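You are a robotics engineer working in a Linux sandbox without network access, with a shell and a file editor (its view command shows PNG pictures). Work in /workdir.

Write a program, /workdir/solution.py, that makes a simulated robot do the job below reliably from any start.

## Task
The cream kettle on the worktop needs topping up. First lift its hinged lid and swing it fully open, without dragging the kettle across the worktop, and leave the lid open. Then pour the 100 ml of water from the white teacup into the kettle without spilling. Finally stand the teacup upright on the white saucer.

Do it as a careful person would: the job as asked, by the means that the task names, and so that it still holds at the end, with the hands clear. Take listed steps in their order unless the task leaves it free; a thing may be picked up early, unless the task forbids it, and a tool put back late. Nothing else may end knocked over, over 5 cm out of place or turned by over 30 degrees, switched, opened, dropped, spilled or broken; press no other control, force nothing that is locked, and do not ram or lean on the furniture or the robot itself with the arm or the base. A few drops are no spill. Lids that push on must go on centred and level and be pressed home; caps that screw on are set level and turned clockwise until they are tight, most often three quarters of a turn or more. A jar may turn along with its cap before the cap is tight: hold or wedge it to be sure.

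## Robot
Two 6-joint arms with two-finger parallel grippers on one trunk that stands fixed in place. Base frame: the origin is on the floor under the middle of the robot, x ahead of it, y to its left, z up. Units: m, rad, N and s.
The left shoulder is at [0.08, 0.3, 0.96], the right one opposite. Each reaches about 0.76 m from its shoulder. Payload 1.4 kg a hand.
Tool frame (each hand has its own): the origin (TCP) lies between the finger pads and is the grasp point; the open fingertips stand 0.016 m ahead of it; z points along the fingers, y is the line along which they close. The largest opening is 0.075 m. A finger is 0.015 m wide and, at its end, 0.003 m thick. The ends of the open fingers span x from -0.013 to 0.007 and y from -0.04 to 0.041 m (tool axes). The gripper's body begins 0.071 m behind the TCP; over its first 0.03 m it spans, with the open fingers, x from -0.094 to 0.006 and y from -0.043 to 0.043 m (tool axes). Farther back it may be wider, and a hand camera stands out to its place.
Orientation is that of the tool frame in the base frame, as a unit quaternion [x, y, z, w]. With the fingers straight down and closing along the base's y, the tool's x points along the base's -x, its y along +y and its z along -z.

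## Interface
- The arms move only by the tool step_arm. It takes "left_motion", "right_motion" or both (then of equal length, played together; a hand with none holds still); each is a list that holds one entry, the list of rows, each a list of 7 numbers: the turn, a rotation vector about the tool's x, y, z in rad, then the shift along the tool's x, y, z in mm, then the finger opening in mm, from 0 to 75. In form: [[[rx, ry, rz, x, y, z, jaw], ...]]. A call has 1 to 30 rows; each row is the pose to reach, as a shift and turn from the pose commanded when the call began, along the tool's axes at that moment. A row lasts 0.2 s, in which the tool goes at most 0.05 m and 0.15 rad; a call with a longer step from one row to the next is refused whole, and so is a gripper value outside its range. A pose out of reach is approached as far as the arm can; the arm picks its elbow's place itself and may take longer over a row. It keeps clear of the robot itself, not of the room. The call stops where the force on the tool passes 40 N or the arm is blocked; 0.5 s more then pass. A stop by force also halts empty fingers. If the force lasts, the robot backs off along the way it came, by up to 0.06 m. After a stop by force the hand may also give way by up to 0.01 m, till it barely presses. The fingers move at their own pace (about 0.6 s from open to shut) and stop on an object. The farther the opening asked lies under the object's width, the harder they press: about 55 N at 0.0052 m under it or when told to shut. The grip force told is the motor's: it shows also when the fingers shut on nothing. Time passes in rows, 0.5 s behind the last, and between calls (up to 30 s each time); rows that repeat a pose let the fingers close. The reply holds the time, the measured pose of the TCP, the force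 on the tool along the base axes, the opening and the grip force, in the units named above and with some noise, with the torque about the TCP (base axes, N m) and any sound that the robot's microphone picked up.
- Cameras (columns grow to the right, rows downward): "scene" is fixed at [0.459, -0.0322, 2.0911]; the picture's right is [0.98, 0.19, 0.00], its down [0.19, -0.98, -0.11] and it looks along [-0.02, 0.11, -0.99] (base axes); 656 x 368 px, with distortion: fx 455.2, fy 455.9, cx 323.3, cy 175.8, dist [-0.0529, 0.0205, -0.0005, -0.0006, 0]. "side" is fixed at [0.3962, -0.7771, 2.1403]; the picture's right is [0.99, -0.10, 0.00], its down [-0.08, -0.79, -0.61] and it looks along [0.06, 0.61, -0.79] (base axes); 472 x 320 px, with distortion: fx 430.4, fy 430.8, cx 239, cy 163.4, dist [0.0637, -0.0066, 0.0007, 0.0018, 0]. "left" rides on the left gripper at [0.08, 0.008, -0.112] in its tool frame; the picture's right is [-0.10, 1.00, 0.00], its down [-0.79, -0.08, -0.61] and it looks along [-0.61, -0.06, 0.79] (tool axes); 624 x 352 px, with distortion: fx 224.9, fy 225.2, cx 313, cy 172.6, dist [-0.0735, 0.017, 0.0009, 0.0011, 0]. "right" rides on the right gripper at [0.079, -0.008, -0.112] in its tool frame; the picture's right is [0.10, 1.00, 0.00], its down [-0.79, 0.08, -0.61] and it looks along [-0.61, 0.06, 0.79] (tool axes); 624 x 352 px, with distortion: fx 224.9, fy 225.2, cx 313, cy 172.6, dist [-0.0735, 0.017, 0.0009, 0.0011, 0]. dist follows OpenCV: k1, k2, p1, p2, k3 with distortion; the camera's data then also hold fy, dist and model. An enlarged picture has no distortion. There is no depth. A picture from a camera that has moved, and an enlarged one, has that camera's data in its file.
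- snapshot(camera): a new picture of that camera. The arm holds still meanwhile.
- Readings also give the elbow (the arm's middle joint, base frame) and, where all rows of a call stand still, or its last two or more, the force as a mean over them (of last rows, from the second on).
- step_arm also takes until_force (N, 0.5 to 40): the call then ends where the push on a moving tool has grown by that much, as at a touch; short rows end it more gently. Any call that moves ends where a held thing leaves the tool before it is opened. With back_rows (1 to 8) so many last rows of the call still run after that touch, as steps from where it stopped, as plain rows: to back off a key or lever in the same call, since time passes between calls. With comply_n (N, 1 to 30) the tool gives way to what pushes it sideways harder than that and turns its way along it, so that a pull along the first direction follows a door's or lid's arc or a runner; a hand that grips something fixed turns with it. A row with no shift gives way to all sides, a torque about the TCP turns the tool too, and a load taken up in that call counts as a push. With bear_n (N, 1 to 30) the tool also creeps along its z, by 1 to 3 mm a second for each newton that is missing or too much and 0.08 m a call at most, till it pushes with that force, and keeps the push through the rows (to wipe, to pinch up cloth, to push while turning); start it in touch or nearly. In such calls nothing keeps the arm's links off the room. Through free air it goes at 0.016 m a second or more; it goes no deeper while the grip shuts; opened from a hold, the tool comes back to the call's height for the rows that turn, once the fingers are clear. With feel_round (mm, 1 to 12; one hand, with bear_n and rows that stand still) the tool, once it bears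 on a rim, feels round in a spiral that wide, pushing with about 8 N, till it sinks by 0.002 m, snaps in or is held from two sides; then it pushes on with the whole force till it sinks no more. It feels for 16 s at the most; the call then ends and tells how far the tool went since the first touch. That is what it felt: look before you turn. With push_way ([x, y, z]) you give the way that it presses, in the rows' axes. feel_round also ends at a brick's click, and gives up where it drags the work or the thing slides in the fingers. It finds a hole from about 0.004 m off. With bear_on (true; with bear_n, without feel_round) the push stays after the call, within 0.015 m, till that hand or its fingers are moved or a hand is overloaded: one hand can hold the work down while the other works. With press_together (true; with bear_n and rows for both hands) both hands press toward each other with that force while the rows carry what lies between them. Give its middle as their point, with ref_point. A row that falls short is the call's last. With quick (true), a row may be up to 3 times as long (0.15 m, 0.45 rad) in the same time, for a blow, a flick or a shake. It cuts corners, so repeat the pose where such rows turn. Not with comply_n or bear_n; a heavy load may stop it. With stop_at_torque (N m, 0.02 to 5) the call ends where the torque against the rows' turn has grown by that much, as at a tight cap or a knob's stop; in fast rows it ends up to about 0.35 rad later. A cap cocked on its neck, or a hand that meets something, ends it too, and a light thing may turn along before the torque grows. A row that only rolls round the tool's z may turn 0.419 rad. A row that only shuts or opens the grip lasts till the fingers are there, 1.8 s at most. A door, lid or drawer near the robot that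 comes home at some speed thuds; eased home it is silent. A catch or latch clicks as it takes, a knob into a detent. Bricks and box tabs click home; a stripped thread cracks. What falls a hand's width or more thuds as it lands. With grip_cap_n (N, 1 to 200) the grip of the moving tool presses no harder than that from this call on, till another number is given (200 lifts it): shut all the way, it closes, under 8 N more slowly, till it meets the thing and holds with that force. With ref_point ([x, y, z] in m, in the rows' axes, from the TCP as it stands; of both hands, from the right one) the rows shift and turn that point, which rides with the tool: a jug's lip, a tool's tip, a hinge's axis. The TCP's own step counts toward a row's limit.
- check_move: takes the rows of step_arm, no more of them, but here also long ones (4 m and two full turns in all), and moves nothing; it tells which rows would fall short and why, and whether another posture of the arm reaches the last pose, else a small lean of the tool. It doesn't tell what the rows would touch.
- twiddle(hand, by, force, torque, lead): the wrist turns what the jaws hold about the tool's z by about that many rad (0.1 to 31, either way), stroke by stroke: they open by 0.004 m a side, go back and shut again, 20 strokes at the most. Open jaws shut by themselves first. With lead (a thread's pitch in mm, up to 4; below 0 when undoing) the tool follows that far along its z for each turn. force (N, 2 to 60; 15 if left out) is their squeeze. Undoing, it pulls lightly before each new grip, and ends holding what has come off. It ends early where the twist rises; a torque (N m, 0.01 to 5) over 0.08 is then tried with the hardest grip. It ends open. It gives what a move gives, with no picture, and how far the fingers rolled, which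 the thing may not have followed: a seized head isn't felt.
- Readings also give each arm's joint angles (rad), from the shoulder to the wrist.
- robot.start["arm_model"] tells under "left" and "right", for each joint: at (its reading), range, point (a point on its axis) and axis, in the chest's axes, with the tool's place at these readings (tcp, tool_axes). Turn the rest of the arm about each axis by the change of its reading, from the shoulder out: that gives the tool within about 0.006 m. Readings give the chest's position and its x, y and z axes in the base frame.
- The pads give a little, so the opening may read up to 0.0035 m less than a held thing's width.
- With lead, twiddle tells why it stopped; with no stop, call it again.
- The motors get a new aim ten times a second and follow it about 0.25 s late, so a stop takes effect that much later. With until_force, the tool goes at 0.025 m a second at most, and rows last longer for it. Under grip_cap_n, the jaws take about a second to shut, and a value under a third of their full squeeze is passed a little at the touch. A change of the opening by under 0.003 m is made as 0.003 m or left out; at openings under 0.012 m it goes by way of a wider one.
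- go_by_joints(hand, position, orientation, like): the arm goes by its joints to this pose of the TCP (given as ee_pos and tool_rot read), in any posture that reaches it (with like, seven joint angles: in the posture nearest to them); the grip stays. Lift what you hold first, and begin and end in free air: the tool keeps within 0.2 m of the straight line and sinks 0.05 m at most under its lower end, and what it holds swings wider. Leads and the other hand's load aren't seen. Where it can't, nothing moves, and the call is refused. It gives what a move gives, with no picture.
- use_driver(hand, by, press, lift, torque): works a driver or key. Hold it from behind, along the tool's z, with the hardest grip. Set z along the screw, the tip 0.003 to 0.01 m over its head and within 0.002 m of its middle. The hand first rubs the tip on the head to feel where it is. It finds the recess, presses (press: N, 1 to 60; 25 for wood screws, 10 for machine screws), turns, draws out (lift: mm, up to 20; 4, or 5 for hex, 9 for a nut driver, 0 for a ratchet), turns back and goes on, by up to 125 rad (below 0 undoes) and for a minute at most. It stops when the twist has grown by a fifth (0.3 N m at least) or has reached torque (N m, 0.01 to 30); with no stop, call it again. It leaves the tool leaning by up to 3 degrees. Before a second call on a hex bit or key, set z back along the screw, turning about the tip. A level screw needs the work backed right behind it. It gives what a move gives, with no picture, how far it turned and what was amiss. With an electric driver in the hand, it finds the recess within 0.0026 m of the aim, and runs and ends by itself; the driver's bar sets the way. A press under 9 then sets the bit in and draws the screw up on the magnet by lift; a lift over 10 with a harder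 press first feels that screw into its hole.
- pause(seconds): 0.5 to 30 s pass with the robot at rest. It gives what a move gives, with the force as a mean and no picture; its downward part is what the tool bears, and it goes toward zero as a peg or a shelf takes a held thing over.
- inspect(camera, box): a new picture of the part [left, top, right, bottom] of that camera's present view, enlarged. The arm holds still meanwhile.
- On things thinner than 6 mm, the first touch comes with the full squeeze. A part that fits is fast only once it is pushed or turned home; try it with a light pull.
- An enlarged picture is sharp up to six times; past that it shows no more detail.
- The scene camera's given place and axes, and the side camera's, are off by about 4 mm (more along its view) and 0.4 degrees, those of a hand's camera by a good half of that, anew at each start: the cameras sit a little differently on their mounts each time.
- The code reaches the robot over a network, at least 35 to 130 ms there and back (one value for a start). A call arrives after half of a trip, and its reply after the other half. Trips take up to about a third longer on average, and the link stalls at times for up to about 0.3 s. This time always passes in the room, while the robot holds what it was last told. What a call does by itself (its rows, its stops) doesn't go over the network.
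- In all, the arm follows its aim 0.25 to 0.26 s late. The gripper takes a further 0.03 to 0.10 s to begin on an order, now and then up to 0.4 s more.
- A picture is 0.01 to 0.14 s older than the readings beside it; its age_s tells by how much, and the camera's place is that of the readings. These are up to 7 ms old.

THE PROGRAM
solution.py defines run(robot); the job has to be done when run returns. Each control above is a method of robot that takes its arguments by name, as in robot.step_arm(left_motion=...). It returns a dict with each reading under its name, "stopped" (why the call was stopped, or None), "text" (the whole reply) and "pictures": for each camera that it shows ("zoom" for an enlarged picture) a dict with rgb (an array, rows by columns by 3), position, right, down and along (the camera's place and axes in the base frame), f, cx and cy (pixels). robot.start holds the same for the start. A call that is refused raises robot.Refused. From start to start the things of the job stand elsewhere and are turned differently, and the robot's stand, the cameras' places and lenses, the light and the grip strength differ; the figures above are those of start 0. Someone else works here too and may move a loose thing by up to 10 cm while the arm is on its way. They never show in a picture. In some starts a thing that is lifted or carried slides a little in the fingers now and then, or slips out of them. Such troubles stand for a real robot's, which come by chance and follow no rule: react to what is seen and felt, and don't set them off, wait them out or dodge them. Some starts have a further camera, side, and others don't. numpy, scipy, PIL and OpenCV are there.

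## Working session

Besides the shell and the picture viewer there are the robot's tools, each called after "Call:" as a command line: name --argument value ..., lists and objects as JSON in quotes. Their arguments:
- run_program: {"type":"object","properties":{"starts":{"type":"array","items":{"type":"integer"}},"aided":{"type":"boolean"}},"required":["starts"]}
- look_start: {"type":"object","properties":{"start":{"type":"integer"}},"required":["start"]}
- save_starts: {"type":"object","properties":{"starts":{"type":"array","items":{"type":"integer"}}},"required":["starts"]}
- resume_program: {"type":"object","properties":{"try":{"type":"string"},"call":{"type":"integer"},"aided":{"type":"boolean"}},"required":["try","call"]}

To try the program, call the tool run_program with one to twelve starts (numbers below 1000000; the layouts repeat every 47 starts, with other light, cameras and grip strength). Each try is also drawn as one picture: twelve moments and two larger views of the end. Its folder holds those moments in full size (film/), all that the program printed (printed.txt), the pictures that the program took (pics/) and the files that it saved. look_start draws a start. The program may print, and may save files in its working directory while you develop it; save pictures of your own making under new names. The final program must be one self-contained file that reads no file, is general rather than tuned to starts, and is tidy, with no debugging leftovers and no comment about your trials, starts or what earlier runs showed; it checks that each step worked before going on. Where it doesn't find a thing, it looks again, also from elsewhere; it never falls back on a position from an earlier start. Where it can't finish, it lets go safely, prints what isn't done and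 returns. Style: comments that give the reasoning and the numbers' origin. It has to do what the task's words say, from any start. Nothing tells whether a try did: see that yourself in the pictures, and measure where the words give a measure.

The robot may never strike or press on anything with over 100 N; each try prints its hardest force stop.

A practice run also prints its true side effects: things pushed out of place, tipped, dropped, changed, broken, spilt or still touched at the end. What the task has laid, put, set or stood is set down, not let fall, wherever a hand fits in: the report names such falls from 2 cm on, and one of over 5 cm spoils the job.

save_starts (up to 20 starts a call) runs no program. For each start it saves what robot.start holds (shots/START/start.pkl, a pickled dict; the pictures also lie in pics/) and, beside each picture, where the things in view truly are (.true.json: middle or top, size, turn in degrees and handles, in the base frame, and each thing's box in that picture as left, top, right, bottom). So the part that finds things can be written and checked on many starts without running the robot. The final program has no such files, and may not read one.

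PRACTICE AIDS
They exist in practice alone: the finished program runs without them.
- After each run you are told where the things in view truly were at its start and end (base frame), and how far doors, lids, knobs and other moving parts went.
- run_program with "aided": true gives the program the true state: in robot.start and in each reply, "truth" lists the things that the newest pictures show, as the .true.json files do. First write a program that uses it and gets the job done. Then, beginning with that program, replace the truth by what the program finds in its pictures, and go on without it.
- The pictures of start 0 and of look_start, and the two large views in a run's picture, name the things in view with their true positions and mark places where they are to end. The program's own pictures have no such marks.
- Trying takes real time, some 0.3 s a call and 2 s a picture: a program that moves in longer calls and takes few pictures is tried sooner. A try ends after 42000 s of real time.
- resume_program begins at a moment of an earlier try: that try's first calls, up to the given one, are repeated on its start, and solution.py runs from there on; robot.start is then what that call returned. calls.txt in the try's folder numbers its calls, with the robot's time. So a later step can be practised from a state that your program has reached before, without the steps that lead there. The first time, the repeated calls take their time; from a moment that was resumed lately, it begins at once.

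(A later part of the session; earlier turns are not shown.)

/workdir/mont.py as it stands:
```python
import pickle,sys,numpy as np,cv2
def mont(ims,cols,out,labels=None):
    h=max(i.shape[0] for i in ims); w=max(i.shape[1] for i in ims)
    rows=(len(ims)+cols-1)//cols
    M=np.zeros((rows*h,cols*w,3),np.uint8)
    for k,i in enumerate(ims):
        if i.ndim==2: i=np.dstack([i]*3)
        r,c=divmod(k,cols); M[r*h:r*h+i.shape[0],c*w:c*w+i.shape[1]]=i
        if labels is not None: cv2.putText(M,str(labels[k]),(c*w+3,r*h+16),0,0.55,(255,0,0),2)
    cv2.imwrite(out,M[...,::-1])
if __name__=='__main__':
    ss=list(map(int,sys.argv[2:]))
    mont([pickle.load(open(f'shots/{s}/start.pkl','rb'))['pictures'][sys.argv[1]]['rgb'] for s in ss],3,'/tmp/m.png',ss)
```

View /tmp/m.png

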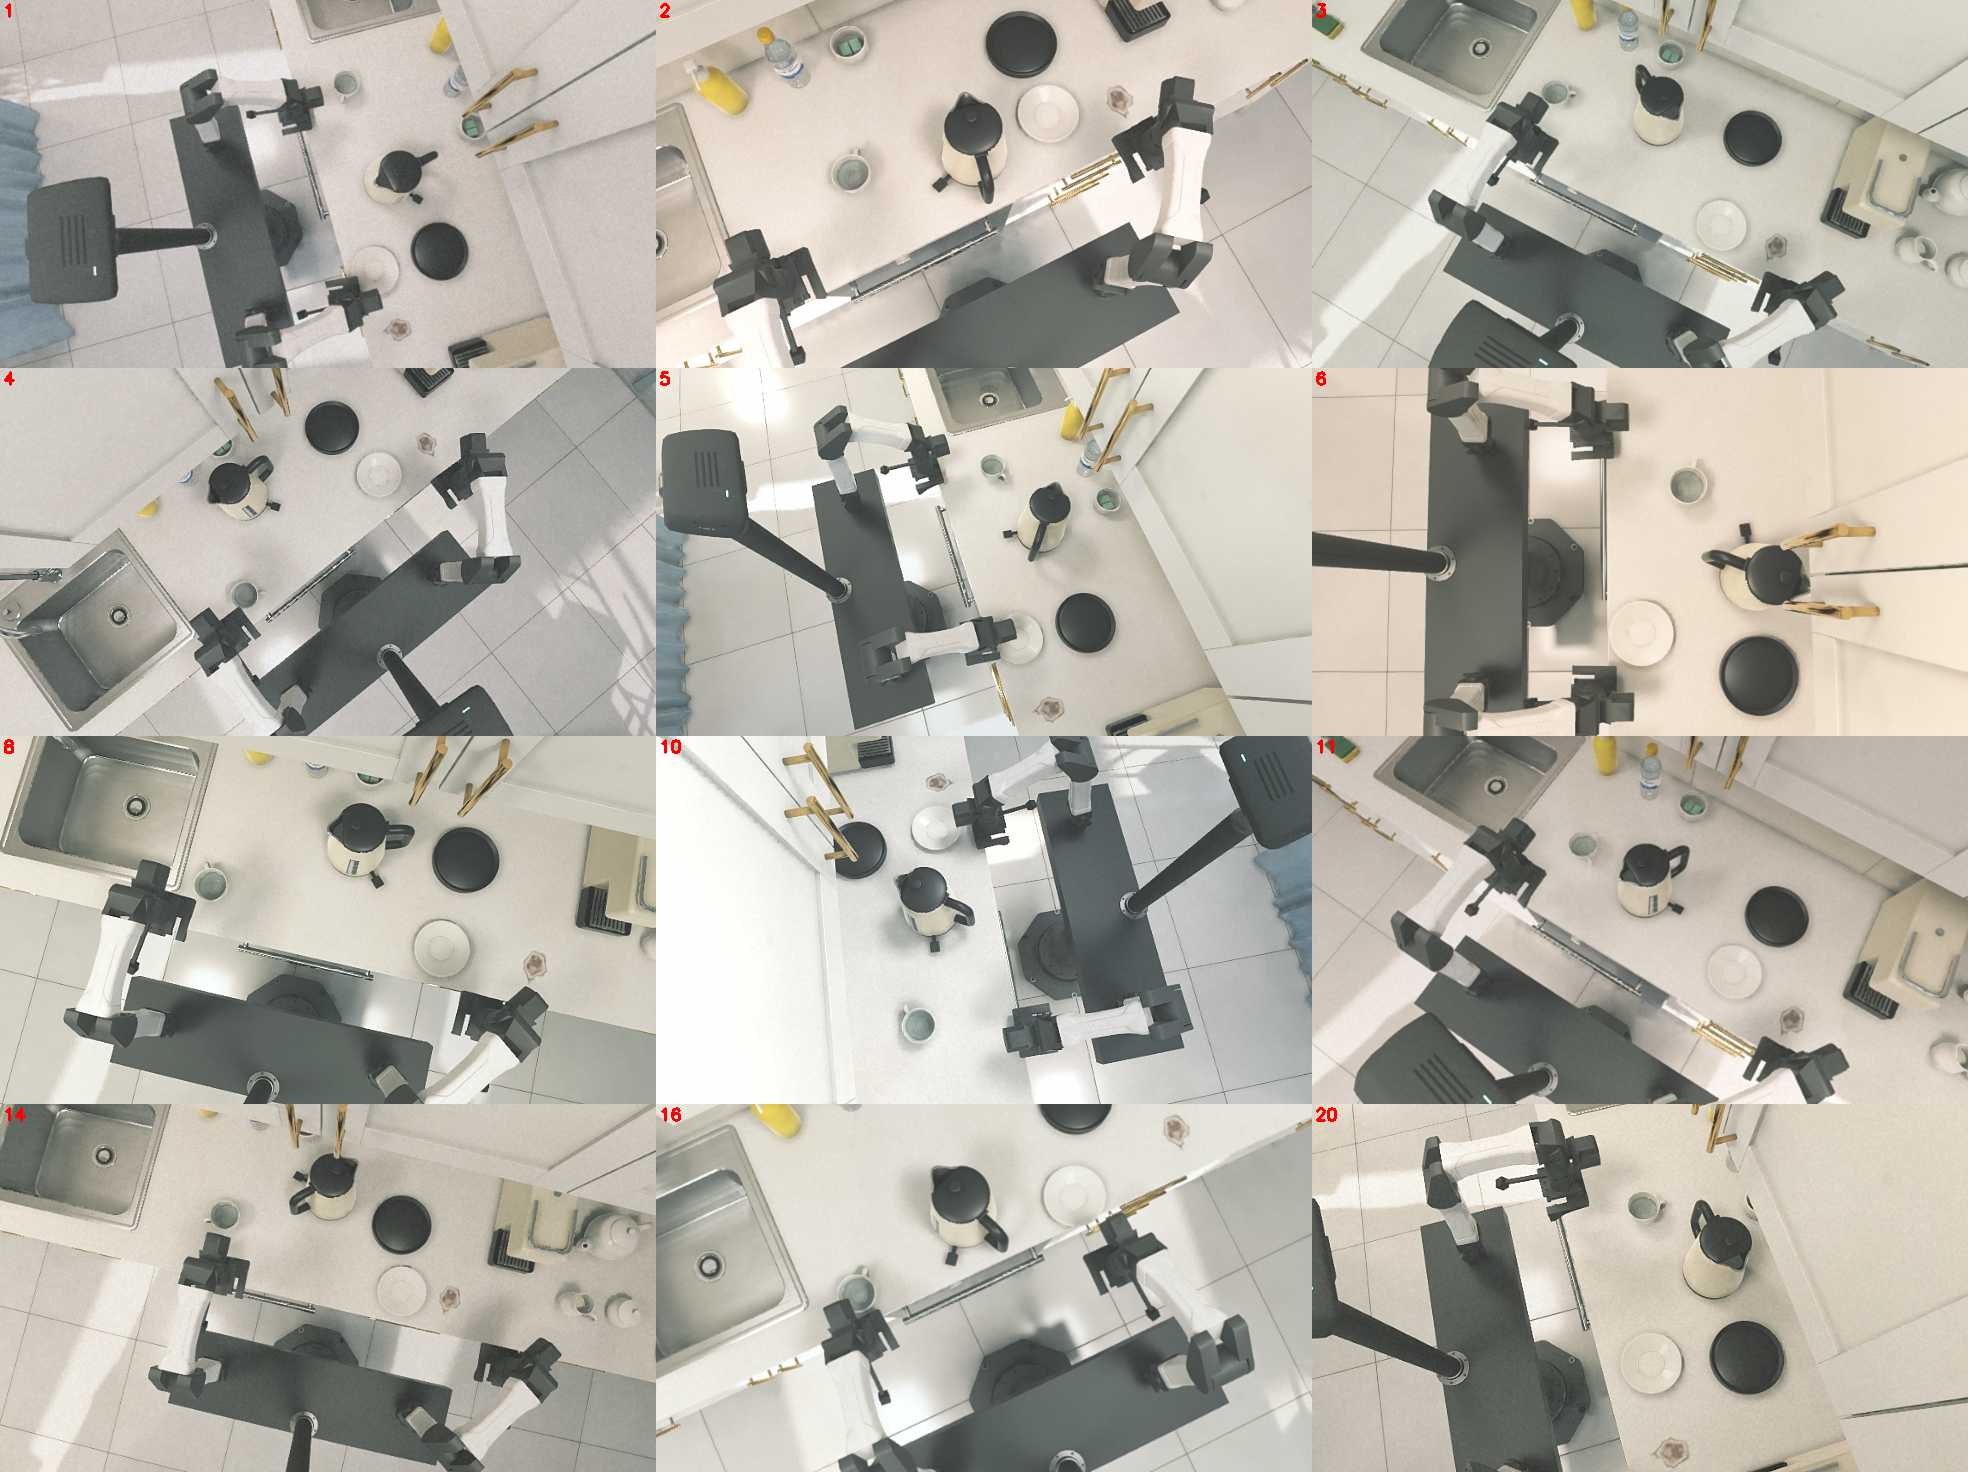

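```bash
cd /workdir; cat > tab.py <<'E'
import json,sys,pickle,glob,os,numpy as np
def truth(s):
    t={}
    for f in glob.glob(f'shots/{s}/pics/*.true.json'):
        for x in json.load(open(f))['things']: t[x['name']]=x
    return t
if __name__=='__main__':
  for s in sorted(int(os.path.basename(p)) for p in glob.glob('shots/*')):
    t=truth(s)
    d=pickle.load(open(f'shots/{s}/start.pkl','rb'))
    f=lambda n:'%.3f %6.3f'%tuple(t[n]['centre'][:2]) if n in t else '   --   --  '
    print('%2d'%s,'S' if 'side' in d['pictures'] else '-','lid',f('kettle lid'),'%4d'%t['kettle']['yaw'],'cup',f('teacup'),'%4d'%t['teacup']['yaw'],'sau',f('saucer'),'base',f('kettle base'),'z%.2f'%t['kettle']['foot_top_z'][0],'L',np.round(d['left_ee_pos'],2),'R',np.round(d['right_ee_pos'],2), t['teacup']['size'][1], t['kettle']['size'][1])
E
python3 tab.py | cut -c1-150
```

```text
 0 S lid 0.602  0.137  -71 cup 0.550  0.339  -11 sau 0.567 -0.174 base    --   --   z0.91 L [0.3  0.3  0.89] R [ 0.31 -0.3   0.88] 0.086 0.156
 1 S lid 0.592  0.009   11 cup 0.538  0.337 -119 sau 0.465 -0.252 base 0.681 -0.252 z0.91 L [0.31 0.3  0.88] R [ 0.31 -0.3   0.88] 0.086 0.156
 2 S lid 0.466 -0.158  169 cup 0.549  0.112  -33 sau 0.480 -0.365 base    --   --   z0.91 L [0.31 0.3  1.03] R [ 0.24 -0.46  1.03] 0.086 0.156
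 3 S lid 0.636  0.041   57 cup 0.569  0.352  -61 sau 0.421 -0.272 base    --   --   z0.91 L [0.31 0.3  1.03] R [ 0.24 -0.46  1.03] 0.086 0.156
 4 S lid 0.679  0.041  -87 cup 0.412  0.223 -120 sau 0.455 -0.349 base    --   --   z0.91 L [0.3  0.3  1.03] R [ 0.24 -0.46  1.03] 0.086 0.156
 5 S lid 0.653 -0.025 -127 cup 0.578  0.228  -63 sau 0.463 -0.332 base 0.676 -0.352 z0.91 L [0.31 0.3  0.88] R [ 0.31 -0.3   0.88] 0.086 0.156
 6 S lid 0.719 -0.042  159 cup 0.572  0.178   72 sau 0.457 -0.170 base 0.728 -0.271 z0.91 L [0.3  0.3  0.88] R [ 0.31 -0.3   0.88] 0.086 0.156
 7 S lid 0.635  0.084 -155 cup 0.516  0.357 -169 sau 0.474 -0.183 base 0.728 -0.281 z0.91 L [0.31 0.3  0.88] R [ 0.31 -0.3   0.88] 0.086 0.156
 8 S lid 0.645 -0.107  -76 cup 0.465  0.251   29 sau 0.426 -0.386 base    --   --   z0.91 L [0.31 0.3  1.03] R [ 0.24 -0.46  1.03] 0.086 0.156
 9 S lid 0.620  0.002   45 cup 0.685  0.302  -49 sau 0.536 -0.229 base 0.738 -0.252 z0.91 L [0.31 0.3  0.88] R [ 0.31 -0.3   0.88] 0.086 0.156
10 S lid 0.563 -0.075  147 cup 0.646  0.229  -58 sau 0.515 -0.330 base    --   --   z0.91 L [0.3  0.3  0.89] R [ 0.31 -0.3   0.88] 0.086 0.156
11 S lid 0.545  0.033  -29 cup 0.552  0.246 -126 sau 0.469 -0.300 base    --   --   z0.91 L [0.31 0.3  1.03] R [ 0.24 -0.46  1.03] 0.086 0.156
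12 S lid 0.673 -0.042  176 cup 0.484  0.109   -5 sau 0.495 -0.355 base 0.684 -0.302 z0.91 L [0.3  0.3  0.88] R [ 0.31 -0.3   0.88] 0.086 0.156
13 S lid 0.553  0.139  127 cup 0.579  0.387   21 sau 0.485 -0.142 base 0.728 -0.220 z0.91 L [0.31 0.3  0.89] R [ 0.31 -0.3   0.88] 0.086 0.156
14 S lid 0.662  0.083  134 cup 0.517  0.380  114 sau 0.425 -0.195 base    --   --   z0.91 L [0.31 0.3  1.03] R [ 0.24 -0.46  1.03] 0.086 0.156
15 S lid 0.571  0.012 -169 cup 0.615  0.268   94 sau 0.529 -0.275 base 0.757 -0.302 z0.91 L [0.31 0.3  0.88] R [ 0.31 -0.3   0.88] 0.086 0.156
16 S lid 0.610 -0.032 -159 cup 0.551  0.261  -42 sau 0.541 -0.289 base    --   --   z0.91 L [0.4  0.3  0.89] R [ 0.31 -0.3   0.88] 0.086 0.156
17 S lid 0.609  0.026   45 cup 0.586  0.281  130 sau 0.482 -0.351 base 0.693 -0.302 z0.91 L [0.31 0.3  0.88] R [ 0.31 -0.3   0.88] 0.086 0.156
18 S lid 0.654  0.070  153 cup 0.508  0.451  157 sau 0.489 -0.242 base 0.728 -0.226 z0.91 L [0.31 0.3  0.88] R [ 0.31 -0.3   0.88] 0.086 0.156
19 S lid 0.741 -0.152  160 cup 0.449  0.199   82 sau 0.474 -0.441 base 0.672 -0.402 z0.91 L [0.31 0.3  0.88] R [ 0.31 -0.3   0.88] 0.086 0.156
20 S lid 0.672  0.058   98 cup 0.554  0.261    1 sau 0.447 -0.135 base    --   --   z0.91 L [0.31 0.3  1.03] R [ 0.24 -0.46  1.03] 0.086 0.156
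21 S lid 0.732  0.088  113 cup 0.427  0.279   69 sau 0.483 -0.211 base 0.728 -0.265 z0.91 L [0.29 0.38 0.88] R [ 0.31 -0.3   0.88] 0.086 0.156
22 S lid 0.605  0.021  129 cup 0.675  0.305 -119 sau 0.455 -0.259 base 0.728 -0.266 z0.91 L [0.31 0.3  0.88] R [ 0.3  -0.25  0.88] 0.086 0.156
23 S lid 0.684 -0.011   80 cup 0.501  0.299 -175 sau 0.453 -0.320 base 0.661 -0.302 z0.91 L [0.31 0.3  0.88] R [ 0.3  -0.25  0.88] 0.086 0.156
24 S lid 0.599 -0.060  117 cup 0.495  0.223  -80 sau 0.521 -0.293 base 0.720 -0.302 z0.91 L [0.31 0.3  0.88] R [ 0.31 -0.3   0.88] 0.086 0.156
25 S lid 0.576 -0.056 -164 cup 0.630  0.190  157 sau 0.462 -0.383 base    --   --   z0.91 L [0.31 0.3  0.88] R [ 0.31 -0.3   0.88] 0.086 0.156
26 S lid 0.547  0.034   21 cup 0.423  0.288   33 sau 0.415 -0.203 base    --   --   z0.91 L [0.31 0.3  1.03] R [ 0.24 -0.46  1.03] 0.086 0.156
27 S lid 0.626 -0.011   29 cup 0.523  0.279  129 sau 0.398 -0.121 base    --   --   z0.91 L [0.24 0.46 1.03] R [ 0.24 -0.46  1.03] 0.086 0.156
28 S lid 0.589 -0.014   -3 cup 0.431  0.178   38 sau 0.474 -0.337 base 0.728 -0.335 z0.91 L [0.31 0.3  0.89] R [ 0.31 -0.3   0.89] 0.086 0.156
29 S lid 0.668  0.072   15 cup 0.598  0.368 -145 sau 0.496 -0.138 base    --   --   z0.91 L [0.31 0.3  0.88] R [ 0.31 -0.3   0.88] 0.086 0.156
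30 S lid 0.610  0.038 -131 cup 0.489  0.248  -60 sau 0.437 -0.260 base    --   --   z0.91 L [0.3  0.3  1.03] R [ 0.24 -0.46  1.03] 0.086 0.156
31 S lid 0.647  0.114 -180 cup 0.541  0.283 -117 sau 0.452 -0.149 base    --   --   z0.91 L [0.3  0.3  1.03] R [ 0.24 -0.46  1.03] 0.086 0.156
32 S lid 0.658  0.047 -180 cup 0.640  0.219 -113 sau 0.491 -0.157 base 0.728 -0.219 z0.91 L [0.31 0.3  0.88] R [ 0.31 -0.3   0.88] 0.086 0.156
33 S lid 0.535  0.001  -21 cup 0.469  0.263 -171 sau 0.519 -0.363 base 0.728 -0.304 z0.91 L [0.31 0.3  0.88] R [ 0.31 -0.3   0.88] 0.086 0.156
34 S lid 0.684  0.054   27 cup 0.631  0.331 -172 sau 0.452 -0.326 base 0.728 -0.271 z0.91 L [0.31 0.3  0.88] R [ 0.3  -0.25  0.88] 0.086 0.156
35 S lid 0.593 -0.076 -176 cup 0.654  0.129  -97 sau 0.460 -0.372 base    --   --   z0.91 L [0.3  0.3  0.89] R [ 0.31 -0.3   0.88] 0.086 0.156
36 S lid 0.643  0.042  -59 cup 0.529  0.212    0 sau 0.495 -0.247 base 0.728 -0.275 z0.91 L [0.31 0.3  0.89] R [ 0.31 -0.3   0.88] 0.086 0.156
37 S lid 0.698 -0.095 -171 cup 0.432  0.076  -10 sau 0.437 -0.381 base    --   --   z0.91 L [0.31 0.3  1.03] R [ 0.24 -0.46  1.03] 0.086 0.156
38 S lid 0.520 -0.125 -171 cup 0.521  0.110  -68 sau 0.460 -0.367 base 0.728 -0.346 z0.91 L [0.31 0.3  0.89] R [ 0.3  -0.25  0.88] 0.086 0.156
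39 S lid 0.708  0.070 -123 cup 0.511  0.305  -22 sau 0.505 -0.183 base 0.728 -0.291 z0.91 L [0.31 0.3  0.88] R [ 0.31 -0.3   0.88] 0.086 0.156
40 S lid 0.705  0.018 -165 cup 0.514  0.307  115 sau 0.504 -0.237 base    --   --   z0.91 L [0.3  0.3  0.89] R [ 0.31 -0.3   0.88] 0.086 0.156
41 S lid 0.568  0.052   -2 cup 0.583  0.218    3 sau 0.449 -0.270 base 0.728 -0.285 z0.91 L [0.31 0.3  0.88] R [ 0.3  -0.38  0.89] 0.086 0.156
42 S lid 0.621 -0.026   45 cup 0.588  0.292  124 sau 0.481 -0.346 base    --   --   z0.91 L [0.31 0.3  1.03] R [ 0.24 -0.46  1.03] 0.086 0.156
43 S lid 0.590  0.006  120 cup 0.655  0.255    3 sau 0.599 -0.271 base 0.789 -0.302 z0.91 L [0.4  0.3  0.89] R [ 0.39 -0.3   0.88] 0.086 0.156
44 S lid 0.653 -0.006 -134 cup 0.454  0.189 -106 sau 0.536 -0.372 base 0.728 -0.317 z0.91 L [0.3  0.3  0.88] R [ 0.31 -0.3   0.88] 0.086 0.156
45 S lid 0.658  0.025 -100 cup 0.662  0.235  -42 sau 0.533 -0.298 base 0.728 -0.274 z0.91 L [0.31 0.3  0.88] R [ 0.31 -0.3   0.88] 0.086 0.156
46 S lid 0.667  0.036   53 cup 0.619  0.317  -93 sau 0.479 -0.197 base 0.728 -0.273 z0.91 L [0.3  0.3  0.89] R [ 0.31 -0.3   0.88] 0.086 0.156
47 S lid 0.602  0.137  -71 cup 0.550  0.339  -11 sau 0.567 -0.174 base    --   --   z0.91 L [0.3  0.3  0.89] R [ 0.31 -0.3   0.88] 0.086 0.156
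48 S lid 0.592  0.009   11 cup 0.538  0.337 -119 sau 0.465 -0.252 base 0.681 -0.252 z0.91 L [0.31 0.3  0.88] R [ 0.31 -0.3   0.88] 0.086 0.156
49 S lid 0.466 -0.158  169 cup 0.549  0.112  -33 sau 0.480 -0.365 base    --   --   z0.91 L [0.31 0.3  1.03] R [ 0.24 -0.46  1.03] 0.086 0.156
50 S lid 0.636  0.041   57 cup 0.569  0.352  -61 sau 0.421 -0.272 base    --   --   z0.91 L [0.31 0.3  1.03] R [ 0.24 -0.46  1.03] 0.086 0.156
51 S lid 0.679  0.041  -87 cup 0.412  0.223 -120 sau 0.455 -0.349 base    --   --   z0.91 L [0.3  0.3  1.03] R [ 0.24 -0.46  1.03] 0.086 0.156
52 S lid 0.653 -0.025 -127 cup 0.578  0.228  -63 sau 0.463 -0.332 base 0.676 -0.352 z0.91 L [0.31 0.3  0.88] R [ 0.31 -0.3   0.88] 0.086 0.156
53 S lid 0.719 -0.042  159 cup 0.572  0.178   72 sau 0.457 -0.170 base 0.728 -0.271 z0.91 L [0.31 0.3  0.88] R [ 0.31 -0.3   0.88] 0.086 0.156
54 S lid 0.635  0.084 -155 cup 0.516  0.357 -169 sau 0.474 -0.183 base 0.728 -0.281 z0.91 L [0.31 0.3  0.88] R [ 0.31 -0.3   0.88] 0.086 0.156
55 S lid 0.645 -0.107  -76 cup 0.465  0.251   29 sau 0.426 -0.386 base    --   --   z0.91 L [0.31 0.3  1.03] R [ 0.24 -0.46  1.03] 0.086 0.156
56 S lid 0.620  0.002   45 cup 0.685  0.302  -49 sau 0.536 -0.229 base 0.738 -0.252 z0.91 L [0.3  0.3  0.88] R [ 0.31 -0.3   0.88] 0.086 0.156
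57 S lid 0.563 -0.075  147 cup 0.646  0.229  -58 sau 0.515 -0.330 base    --   --   z0.91 L [0.3  0.3  0.89] R [ 0.31 -0.3   0.88] 0.086 0.156
58 S lid 0.545  0.033  -29 cup 0.552  0.246 -126 sau 0.469 -0.300 base    --   --   z0.91 L [0.31 0.3  1.03] R [ 0.24 -0.46  1.03] 0.086 0.156
59 S lid 0.673 -0.042  176 cup 0.484  0.109   -5 sau 0.495 -0.355 base 0.684 -0.302 z0.91 L [0.3  0.3  0.88] R [ 0.31 -0.3   0.88] 0.086 0.156
```

```bash
cd /workdir; python3 - <<'E'
from tab import *
import collections
names=collections.Counter()
o=[]
for s in range(47):
    t=truth(s); names.update(t.keys())
    a=t.get('dishwasher power button') or t.get('dishwasher program dial')
    o.append('%d:%s%s'%(s,a['centre'][:2],a['axis'][:2] if a['axis'][0]!=1 else ''))
print(' '.join(o)); print(names)
for n in ('kettle base','milk jug'):
  for s in range(47):
    t=truth(s)
    if n in t: print(s,t[n]);break
for s in range(47):
    t=truth(s)
    for n in t:
        if 'cup' in n and n!='teacup' or 'cab' in n or 'wall' in n or 'door' in n: print(s,t[n])
E
cat > solution.py <<'E'
import pickle, numpy as np
def run(robot):
    print([a for a in dir(robot) if not a.startswith('_')])
    T={t['name']:t for t in robot.start['truth']}
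    print(list(T))
    out={}
    for cam in ('scene','side'):
        p=robot.start['pictures'][cam]
        for n,r in (('kettle',0.17),('teacup',0.09),('saucer',0.11)):
            d=np.array(T[n]['centre'])-p['position']; z=d@p['along']
            u=p['cx']+p['f']*(d@p['right'])/z; v=p['cy']+p['f']*(d@p['down'])/z; h=r*p['f']/z
            res=robot.inspect(camera=cam,box=[int(u-h),int(v-h),int(u+h),int(v+h)])
            z=res['pictures']['zoom']; out[cam,n]=z
            print(cam,n,[int(u-h),int(v-h),int(u+h),int(v+h)],{k:(v if k!='rgb' else v.shape) for k,v in z.items() if k in('rgb','f','cx','cy','fy','dist','model')}, z['along'])
    print(res['text'])
    r=robot.step_arm(left_motion=[[[0,0,0,0,0,-30,75],[0,0,0,0,0,-60,75]]])
    print(r['text'], list(r['pictures']), list(r))
    print(robot.check_move(left_motion=[[[0,0,0,-500,0,-100,75]]]))
    pickle.dump(out,open('z.pkl','wb'))
E
```

```text
0:[0.45, 0.27] 1:[0.4, 0.27] 2:[0.35, 0.17] 3:[0.35, 0.27] 4:[0.35, 0.17] 5:[0.4, 0.17] 6:[0.391, 0.16] 7:[0.4, 0.22] 8:[0.35, 0.07] 9:[0.45, 0.27] 10:[0.4, 0.22] 11:[0.35, 0.22] 12:[0.4, 0.22] 13:[0.4, 0.27] 14:[0.35, 0.37] 15:[0.4, 0.22] 16:[0.5, 0.12] 17:[0.4, 0.22] 18:[0.4, 0.27] 19:[0.4, 0.12] 20:[0.35, 0.37] 21:[0.4, 0.22] 22:[0.4, 0.22] 23:[0.4, 0.22] 24:[0.45, 0.22] 25:[0.4, 0.17] 26:[0.35, 0.27] 27:[0.35, 0.27] 28:[0.4, 0.22] 29:[0.4, 0.27] 30:[0.35, 0.27] 31:[0.35, 0.37] 32:[0.4, 0.27] 33:[0.4, 0.17] 34:[0.4, 0.22] 35:[0.4, 0.17] 36:[0.4, 0.27] 37:[0.35, 0.22] 38:[0.4, 0.22] 39:[0.4, 0.27] 40:[0.4, 0.32] 41:[0.4, 0.27] 42:[0.35, 0.17] 43:[0.5, 0.22] 44:[0.4, 0.17] 45:[0.4, 0.22] 46:[0.4, 0.27]
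Counter({'kettle lid': 47, 'teacup': 47, 'kettle': 47, 'saucer': 47, 'dishwasher program dial': 47, 'dishwasher power button': 46, "top right waiters' station drawer": 43, 'dishwasher start button': 42, "second right waiters' station drawer": 31, 'kettle switch': 30, 'kettle base': 27, 'coffee machine pod lever': 6, 'milk jug': 4, 'dishwasher door': 1})
1 {'name': 'kettle base', 'centre': [0.681, -0.252, 0.921], 'size': [0.179, 0.179, 0.023], 'yaw': -90.0, 'tilt': 0, 'foot_top_z': [0.91, 0.933]}
14 {'name': 'milk jug', 'centre': [0.493, -0.72, 0.96], 'size': [0.115, 0.075, 0.1], 'yaw': -120.0, 'tilt': 0, 'foot_top_z': [0.91, 1.01], 'handles': [[0.466, -0.766, 0.974]]}
40 {'name': 'dishwasher door', 'centre': [0.437, 0.22, 0.467], 'handles': [[0.356, 0.22, 0.685]], 'moves': 'turns', 'axis': [0.0, -1.0, 0.0], 'pivot': [0.433, 0.22, 0.108], 'now': -0.0, 'shut_open': [0.0, 88.0], 'box': [27, 57, 513, 207]}
```

Call:
run_program --starts '[0]' --aided true

```text
start 0: the program ran to its end; ended at 1 s after 8 calls; force stops 0; side effects: none; picture: runs/004_start0/film.png
truly, at the start (base frame, m): kettle lid middle [0.602, 0.137, 1.109], turned to -0.0 degrees (shut 0.0, open 82.0); teacup middle [0.55, 0.339, 0.941], turned -11.0 degrees; kettle middle [0.61, 0.11, 1.008], turned -71.0 degrees; saucer middle [0.567, -0.174, 0.92], turned 169.0 degrees; dishwasher power button middle [0.45, 0.27, 0.771], slid to -0.0 (shut 0.0, open 0.002); dishwasher program dial middle [0.441, 0.21, 0.777], turned to 0.0 degrees (shut 0.0, open 240.0); dishwasher start button middle [0.45, -0.07, 0.771], slid to -0.0 (shut 0.0, open 0.002); kettle switch middle [0.527, 0.056, 0.932], turned to -0.0 degrees (shut 0.0, open 14.0); top right waiters' station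 drawer middle [0.676, -0.372, 0.788], slid to 0.0 (shut 0.0, open 0.475); second right waiters' station drawer middle [0.676, -0.372, 0.642], slid to 0.0 (shut 0.0, open 0.475)
truly, at the end (base frame, m): kettle lid middle [0.602, 0.137, 1.109], turned to -0.0 degrees (shut 0.0, open 82.0); teacup middle [0.55, 0.339, 0.941], turned -11.0 degrees; kettle middle [0.61, 0.11, 1.008], turned -71.0 degrees; saucer middle [0.567, -0.174, 0.92], turned 169.0 degrees; dishwasher power button middle [0.45, 0.27, 0.771], slid to -0.0 (shut 0.0, open 0.002); dishwasher program dial middle [0.441, 0.21, 0.777], turned to 0.0 degrees (shut 0.0, open 240.0); dishwasher start button middle [0.45, -0.07, 0.771], slid to -0.0 (shut 0.0, open 0.002); kettle switch middle [0.527, 0.056, 0.932], turned to -0.0 degrees (shut 0.0, open 14.0); top right waiters' station drawer middle [0.676, -0.372, 0.788], slid to 0.0 (shut 0.0, open 0.475); second right waiters' station drawer middle [0.676, -0.372, 0.642], slid to 0.0 (shut 0.0, open 0.475)
truly, parts that move: kettle lid turns from 0 (shut) to 82 (open) degrees: -0 at the start, -0 to -0 on the way, -0 at the end; dishwasher power button slides from 0 (shut) to 2 (open) mm: -0 at the start, -0 to -0 on the way, -0 at the end; dishwasher program dial turns from 0 (shut) to 240 (open) degrees: 0 at the start, 0 to 0 on the way, 0 at the end; dishwasher start button slides from 0 (shut) to 2 (open) mm: -0 at the start, -0 to -0 on the way, -0 at the end; kettle switch turns from 0 (shut) to 14 (open) degrees: -0 at the start, -0 to -0 on the way, -0 at the end; top right waiters' station drawer slides from 0 (shut) to 475 (open) mm: 0 at the start, 0 to 0 on the way, 0 at the end; second right waiters' station drawer slides from 0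 (shut) to 475 (open) mm: 0 at the start, 0 to 0 on the way, 0 at the end
ontact_force', 'right_ft_torque', 'right_width', 'right_finger_force', 'right_joint angles', 'right_elbow', "left joints allow a turn about the tool's z of", 'chest position', 'chest axes', 'truth', 'pictures']
{'stopped': None, 'text': 'left hand would fall short: row 1 (row 1: joint 4 at its end (1 is at the shoulder); short by 0.371 m and 0.0 rad; no clear posture reaches the last pose from here)', 'left hand would fall short': 'row 1 (row 1: joint 4 at its end (1 is at the shoulder); short by 0.371 m and 0.0 rad; no clear posture reaches the last pose from here)', 'truth': [{'name': 'kettle lid', 'centre': [0.602, 0.137, 1.109], 'handles': [[0.596, 0.152, 1.132]], 'moves': 'turns', 'axis': [0.94, 0.33, 0.0], 'pivot': [0.62, 0.082, 1.109], 'now': -0.0, 'shut_open': [0.0, 82.0]}, {'name': 'teacup', 'centre': [0.55, 0.339, 0.941], 'size': [0.112, 0.086, 0.062], 'yaw': -11.0, 'tilt': 0, 'foot_top_z': [0.91, 0.972], 'handles': [[0.601, 0.329, 0.95]]}, {'name': 'kettle', 'centre': [0.61, 0.11, 1.008], 'size': [0.219, 0.156, 0.196], 'yaw': -71.0, 'tilt': 0, 'foot_top_z': [0.91, 1.106], 'handles': [[0.642, 0.022, 1.023]]}, {'name': 'saucer', 'centre': [0.567, -0.174, 0.92], 'size': [0.15, 0.148, 0.02], 'yaw': 169.0, 'tilt': 0, 'foot_top_z': [0.91, 0.93]}, {'name': 'dishwasher power button', 'centre': [0.45, 0.27, 0.771], 'handles': [[0.448, 0.27, 0.771]], 'moves': 'slides', 'axis': [1.0, 0.0, 0.0], 'now': -0.0, 'shut_open': [0.0, 0.002]}, {'name': 'dishwasher program dial', 'centre': [0.441, 0.21, 0.777], 'handles': [[0.438, 0.21, 0.777]], 'moves': 'turns', 'axis': [1.0, 0.0, 0.0], 'pivot': [0.452, 0.21, 0.777], 'now': 0.0, 'shut_open': [0.0, 240.0]}, {'name': 'dishwasher start button', 'centre': [0.45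, -0.07, 0.771], 'handles': [[0.448, -0.07, 0.771]], 'moves': 'slides', 'axis': [1.0, 0.0, 0.0], 'now': -0.0, 'shut_open': [0.0, 0.002]}, {'name': 'kettle switch', 'centre': [0.527, 0.056, 0.932], 'handles': [[0.524, 0.052, 0.936]], 'moves': 'turns', 'axis': [0.76, -0.65, 0.0], 'pivot': [0.553, 0.085, 0.932], 'now': -0.0, 'shut_open': [0.0, 14.0]}, {'name': "top right waiters' station drawer", 'centre': [0.676, -0.372, 0.788], 'handles': [[0.43, -0.372, 0.805]], 'moves': 'slides', 'axis': [-1.0, 0.0, 0.0], 'now': 0.0, 'shut_open': [0.0, 0.475]}, {'name': "second right waiters' station drawer", 'centre': [0.676, -0.372, 0.642], 'handles': [[0.43, -0.372, 0.659]], 'moves': 'slides', 'axis': [-1.0, 0.0, 0.0], 'now': 0.0, 'shut_open': [0.0, 0.475]}], 'pictures': {}}
```

```bash
cd /workdir; ls runs/004_start0 runs/004_start0/*/ | head -60; cut -c1-260 runs/004_start0/printed.txt | head -50; python3 - <<'E'
import pickle,cv2
from mont import mont
o=pickle.load(open('runs/004_start0/z.pkl','rb'))
mont([cv2.resize(z['rgb'],(500,500),interpolation=cv2.INTER_CUBIC) for z in o.values()],3,'/tmp/m.png')
E
```

```text
runs/004_start0:
calls.txt
film
film.png
pics
printed.txt
solution.py
z.pkl

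runs/004_start0/film/:
00_0s.png
01_0s.png
02_0s.png
03_0s.png
04_0s.png
05_0s.png
06_1s.png
07_1s.png
08_1s.png
09_1s.png
10_1s.png
11_1s.png

runs/004_start0/pics/:
000_left.json
000_left.png
000_right.json
000_right.png
000_scene.json
000_scene.png
000_side.json
000_side.png
001_zoom.json
001_zoom.png
002_zoom.json
002_zoom.png
003_zoom.json
003_zoom.png
004_zoom.json
004_zoom.png
005_zoom.json
005_zoom.png
006_zoom.json
006_zoom.png
['Refused', 'start']
['kettle lid', 'teacup', 'kettle', 'saucer', 'dishwasher power button', 'dishwasher program dial', 'dishwasher start button', 'kettle switch', "top right waiters' station drawer", "second right waiters' station drawer"]
scene kettle [325, 108, 467, 250] {'f': 1189.2, 'cx': 136.6, 'cy': 177.8, 'rgb': (373, 656, 3)} [-0.0211  0.1083 -0.9939]
scene teacup [350, 57, 419, 126] {'f': 2440.5, 'cx': -1.9, 'cy': 639.5, 'rgb': (373, 656, 3)} [-0.0211  0.1083 -0.9939]
scene saucer [310, 246, 398, 333] {'f': 1928.4, 'cx': 196.6, 'cy': -297.4, 'rgb': (373, 656, 3)} [-0.0211  0.1083 -0.9939]
side kettle [225, 106, 326, 207] {'f': 1362.2, 'cx': 120.9, 'cy': 181.1, 'rgb': (319, 472, 3)} [ 0.0618  0.6096 -0.7903]
side teacup [225, 98, 273, 146] {'f': 2865.7, 'cx': 169.5, 'cy': 434.3, 'rgb': (319, 472, 3)} [ 0.0618  0.6096 -0.7903]
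side saucer [238, 211, 309, 281] {'f': 1975.5, 'cx': 78.3, 'cy': -217.7, 'rgb': (319, 472, 3)} [ 0.0618  0.6096 -0.7903]
4.59 times; it has an f, cx and cy of its own
time: 1.3
left_ee_pos: [0.3024, 0.302, 0.9506]
left_tool_rot: [0.0, 1.0, 0.003, -0.009]
left_contact_force: [-1.5, 0.1, -2.0]
left_ft_torque: [0.02, -0.05, 0.0]
left_width: 0.075
left_finger_force: 0.1
left_joint angles: [-0.003, 0.079, 0.0, 1.864, 1.218, 1.578, -0.005]
left_elbow: [0.1011, 0.2999, 1.223]
right_ee_pos: [0.3072, -0.2976, 0.8845]
right_tool_rot: [-0.004, 1.0, 0.004, 0.004]
right_contact_force: [0.4, 0.6, 0.3]
right_ft_torque: [0.01, -0.01, 0.04]
right_width: 0.075
right_finger_force: 0.0
right_joint angles: [0.005, 0.14, 0.0, 2.065, 0.932, 1.562, -0.003]
right_elbow: [0.1168, -0.3, 1.221]
left joints allow a turn about the tool's z of: [2.094, -2.094]
chest position: [-0.0, -0.0, 0.9599]
chest axes: [[1.0, 0.0, 0.0], [0.0, 1.0, 0.0], [0.0, 0.0, 1.0]] [] ['stopped', 'text', 'time', 'left_ee_pos', 'left_tool_rot', 'left_contact_force', 'left_ft_torque', 'left_width', 'left_finger_force', 'left_joint angles', 'left_elbow', 'right_ee_pos', 'right_
{'stopped': None, 'text': 'left hand would fall short: row 1 (row 1: joint 4 at its end (1 is at the shoulder); short by 0.371 m and 0.0 rad; no clear posture reaches the last pose from here)', 'left hand would fall short': 'row 1 (row 1: joint 4 at its end (1
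```

View /tmp/m.png

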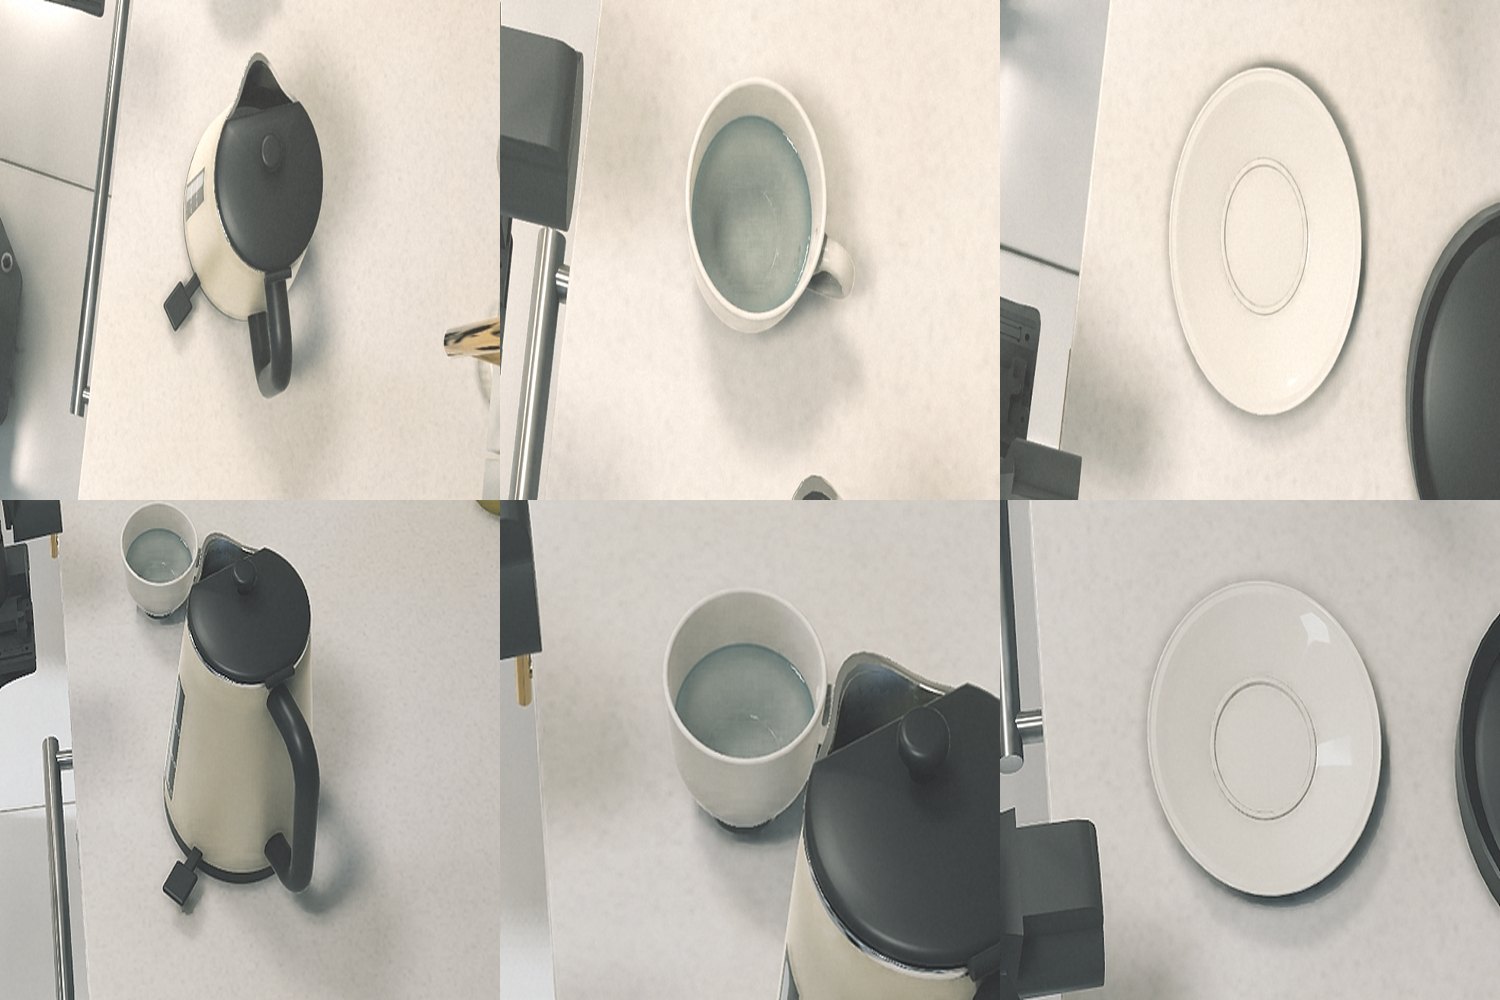

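```bash
cd /workdir; cat > tri.py <<'E'
import pickle,cv2,numpy as np
from tab import truth
def off(s):
    t=truth(s); a=t['dishwasher program dial']['centre']; return np.array([a[0]-0.441,a[1]-0.21,0])
def pic(s,c): return pickle.load(open(f'shots/{s}/start.pkl','rb'))['pictures'][c]
def K(p): return np.array([[p['f'],0,p['cx']],[0,p.get('fy',p['f']),p['cy']],[0,0,1.]])
def ray(p,u,v):
    x=cv2.undistortPoints(np.array([[[u,v]]],float),K(p),np.array(p.get('dist',np.zeros(5))))[0,0]
    d=x[0]*p['right']+x[1]*p['down']+p['along']; return d/np.linalg.norm(d)
def proj(p,P):
    d=(np.atleast_2d(P)-p['position'])@np.array([p['right'],p['down'],p['along']]).T
    return cv2.projectPoints(d,np.zeros(3),np.zeros(3),K(p),np.array(p.get('dist',np.zeros(5))))[0][:,0]
def tri(obs):
    A=np.zeros((3,3));b=np.zeros(3)
    for s,c,u,v in obs:
        p=pic(s,c);d=ray(p,u,v);M=np.eye(3)-np.outer(d,d);A+=M;b+=M@(p['position']-off(s))
    return np.linalg.solve(A,b)
E
python3 - <<'E'
from tri import *
from mont import mont
ims=[pic(s,c)['rgb'] for s,c in ((0,'scene'),(1,'scene'),(2,'side'),(3,'side'),(9,'side'),(19,'side'))]
mont(ims,2,'/tmp/m.png')
for s in range(0,20): print(s,np.round(pic(s,'side')['position']-off(s),2),end=';')
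E
```

```text
0 [ 0.4  -0.78  2.14];1 [0.27 0.71 1.71];2 [ 0.57 -0.6   1.82];3 [0.62 0.78 1.72];4 [ 0.55 -0.76  1.66];5 [-0.35 -1.07  2.09];6 [0.24 0.51 1.87];7 [0.14 0.72 1.75];8 [ 0.11 -0.55  2.18];9 [-0.25  0.74  1.88];10 [ 0.13 -0.67  1.69];11 [0.59 0.57 1.88];12 [ 0.29 -0.85  2.12];13 [ 0.12 -0.54  1.76];14 [0.29 0.62 1.77];15 [ 0.22 -0.75  2.09];16 [ 0.38 -0.51  1.77];17 [ 0.34 -0.78  1.63];18 [0.14 0.78 1.68];19 [-0.05 -0.43  1.79];
```

View /tmp/m.png

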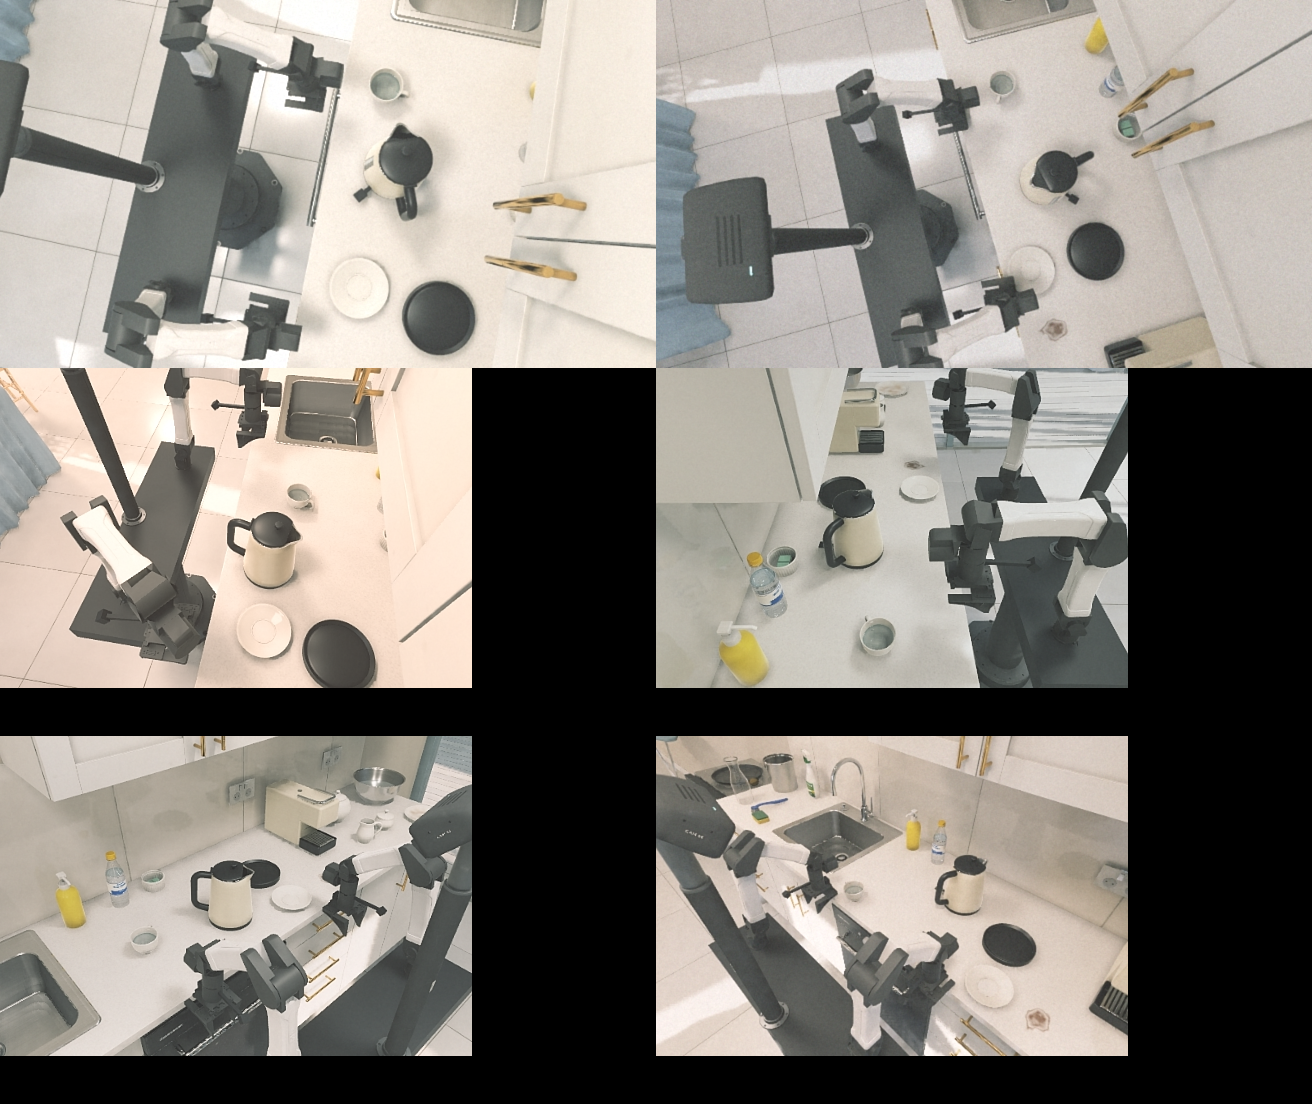

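```bash
cd /workdir; python3 - <<'E'
from tri import *
print(tri([(0,'scene',495,205),(1,'scene',464,113),(19,'side',304,33)]))
print(tri([(0,'scene',486,259),(1,'scene',477,155),(19,'side',324,40)]))
print(tri([(9,'side',55,64),(3,'side',159,134)]))
def onz(s,c,u,v,z):
    p=pic(s,c);d=ray(p,u,v);return p['position']+d*(z-p['position'][2])/d[2]-off(s)
print('edge',onz(0,'scene',335,100,.91),onz(0,'scene',305,300,.91))
print('soap',onz(19,'side',257,113,.91),'bottle',onz(19,'side',283,125,.91),'pot',onz(9,'side',152,152,.91),'wall',onz(9,'side',180,140,.91),'coffee',onz(19,'side',435,272,.91),'sink',onz(0,'scene',392,18,.91),onz(0,'scene',540,45,.91))
E
```

```text
[0.69018391 0.04101797 1.46161031]
[ 0.6854596  -0.03351406  1.46458434]
[0.72207907 0.44978935 1.45566275]
edge [0.42582706 0.30150929 0.91      ] [ 0.44887455 -0.22402653  0.91      ]
soap [0.92795406 0.39752761 0.91      ] bottle [0.94063757 0.23931185 0.91      ] pot [0.96306809 0.11370964 0.91      ] wall [ 0.95775038 -0.0161032   0.91      ] coffee [ 0.67692992 -0.54165021  0.91      ] sink [0.53572931 0.55787296 0.91      ] [0.94812651 0.56294035 0.91      ]
```

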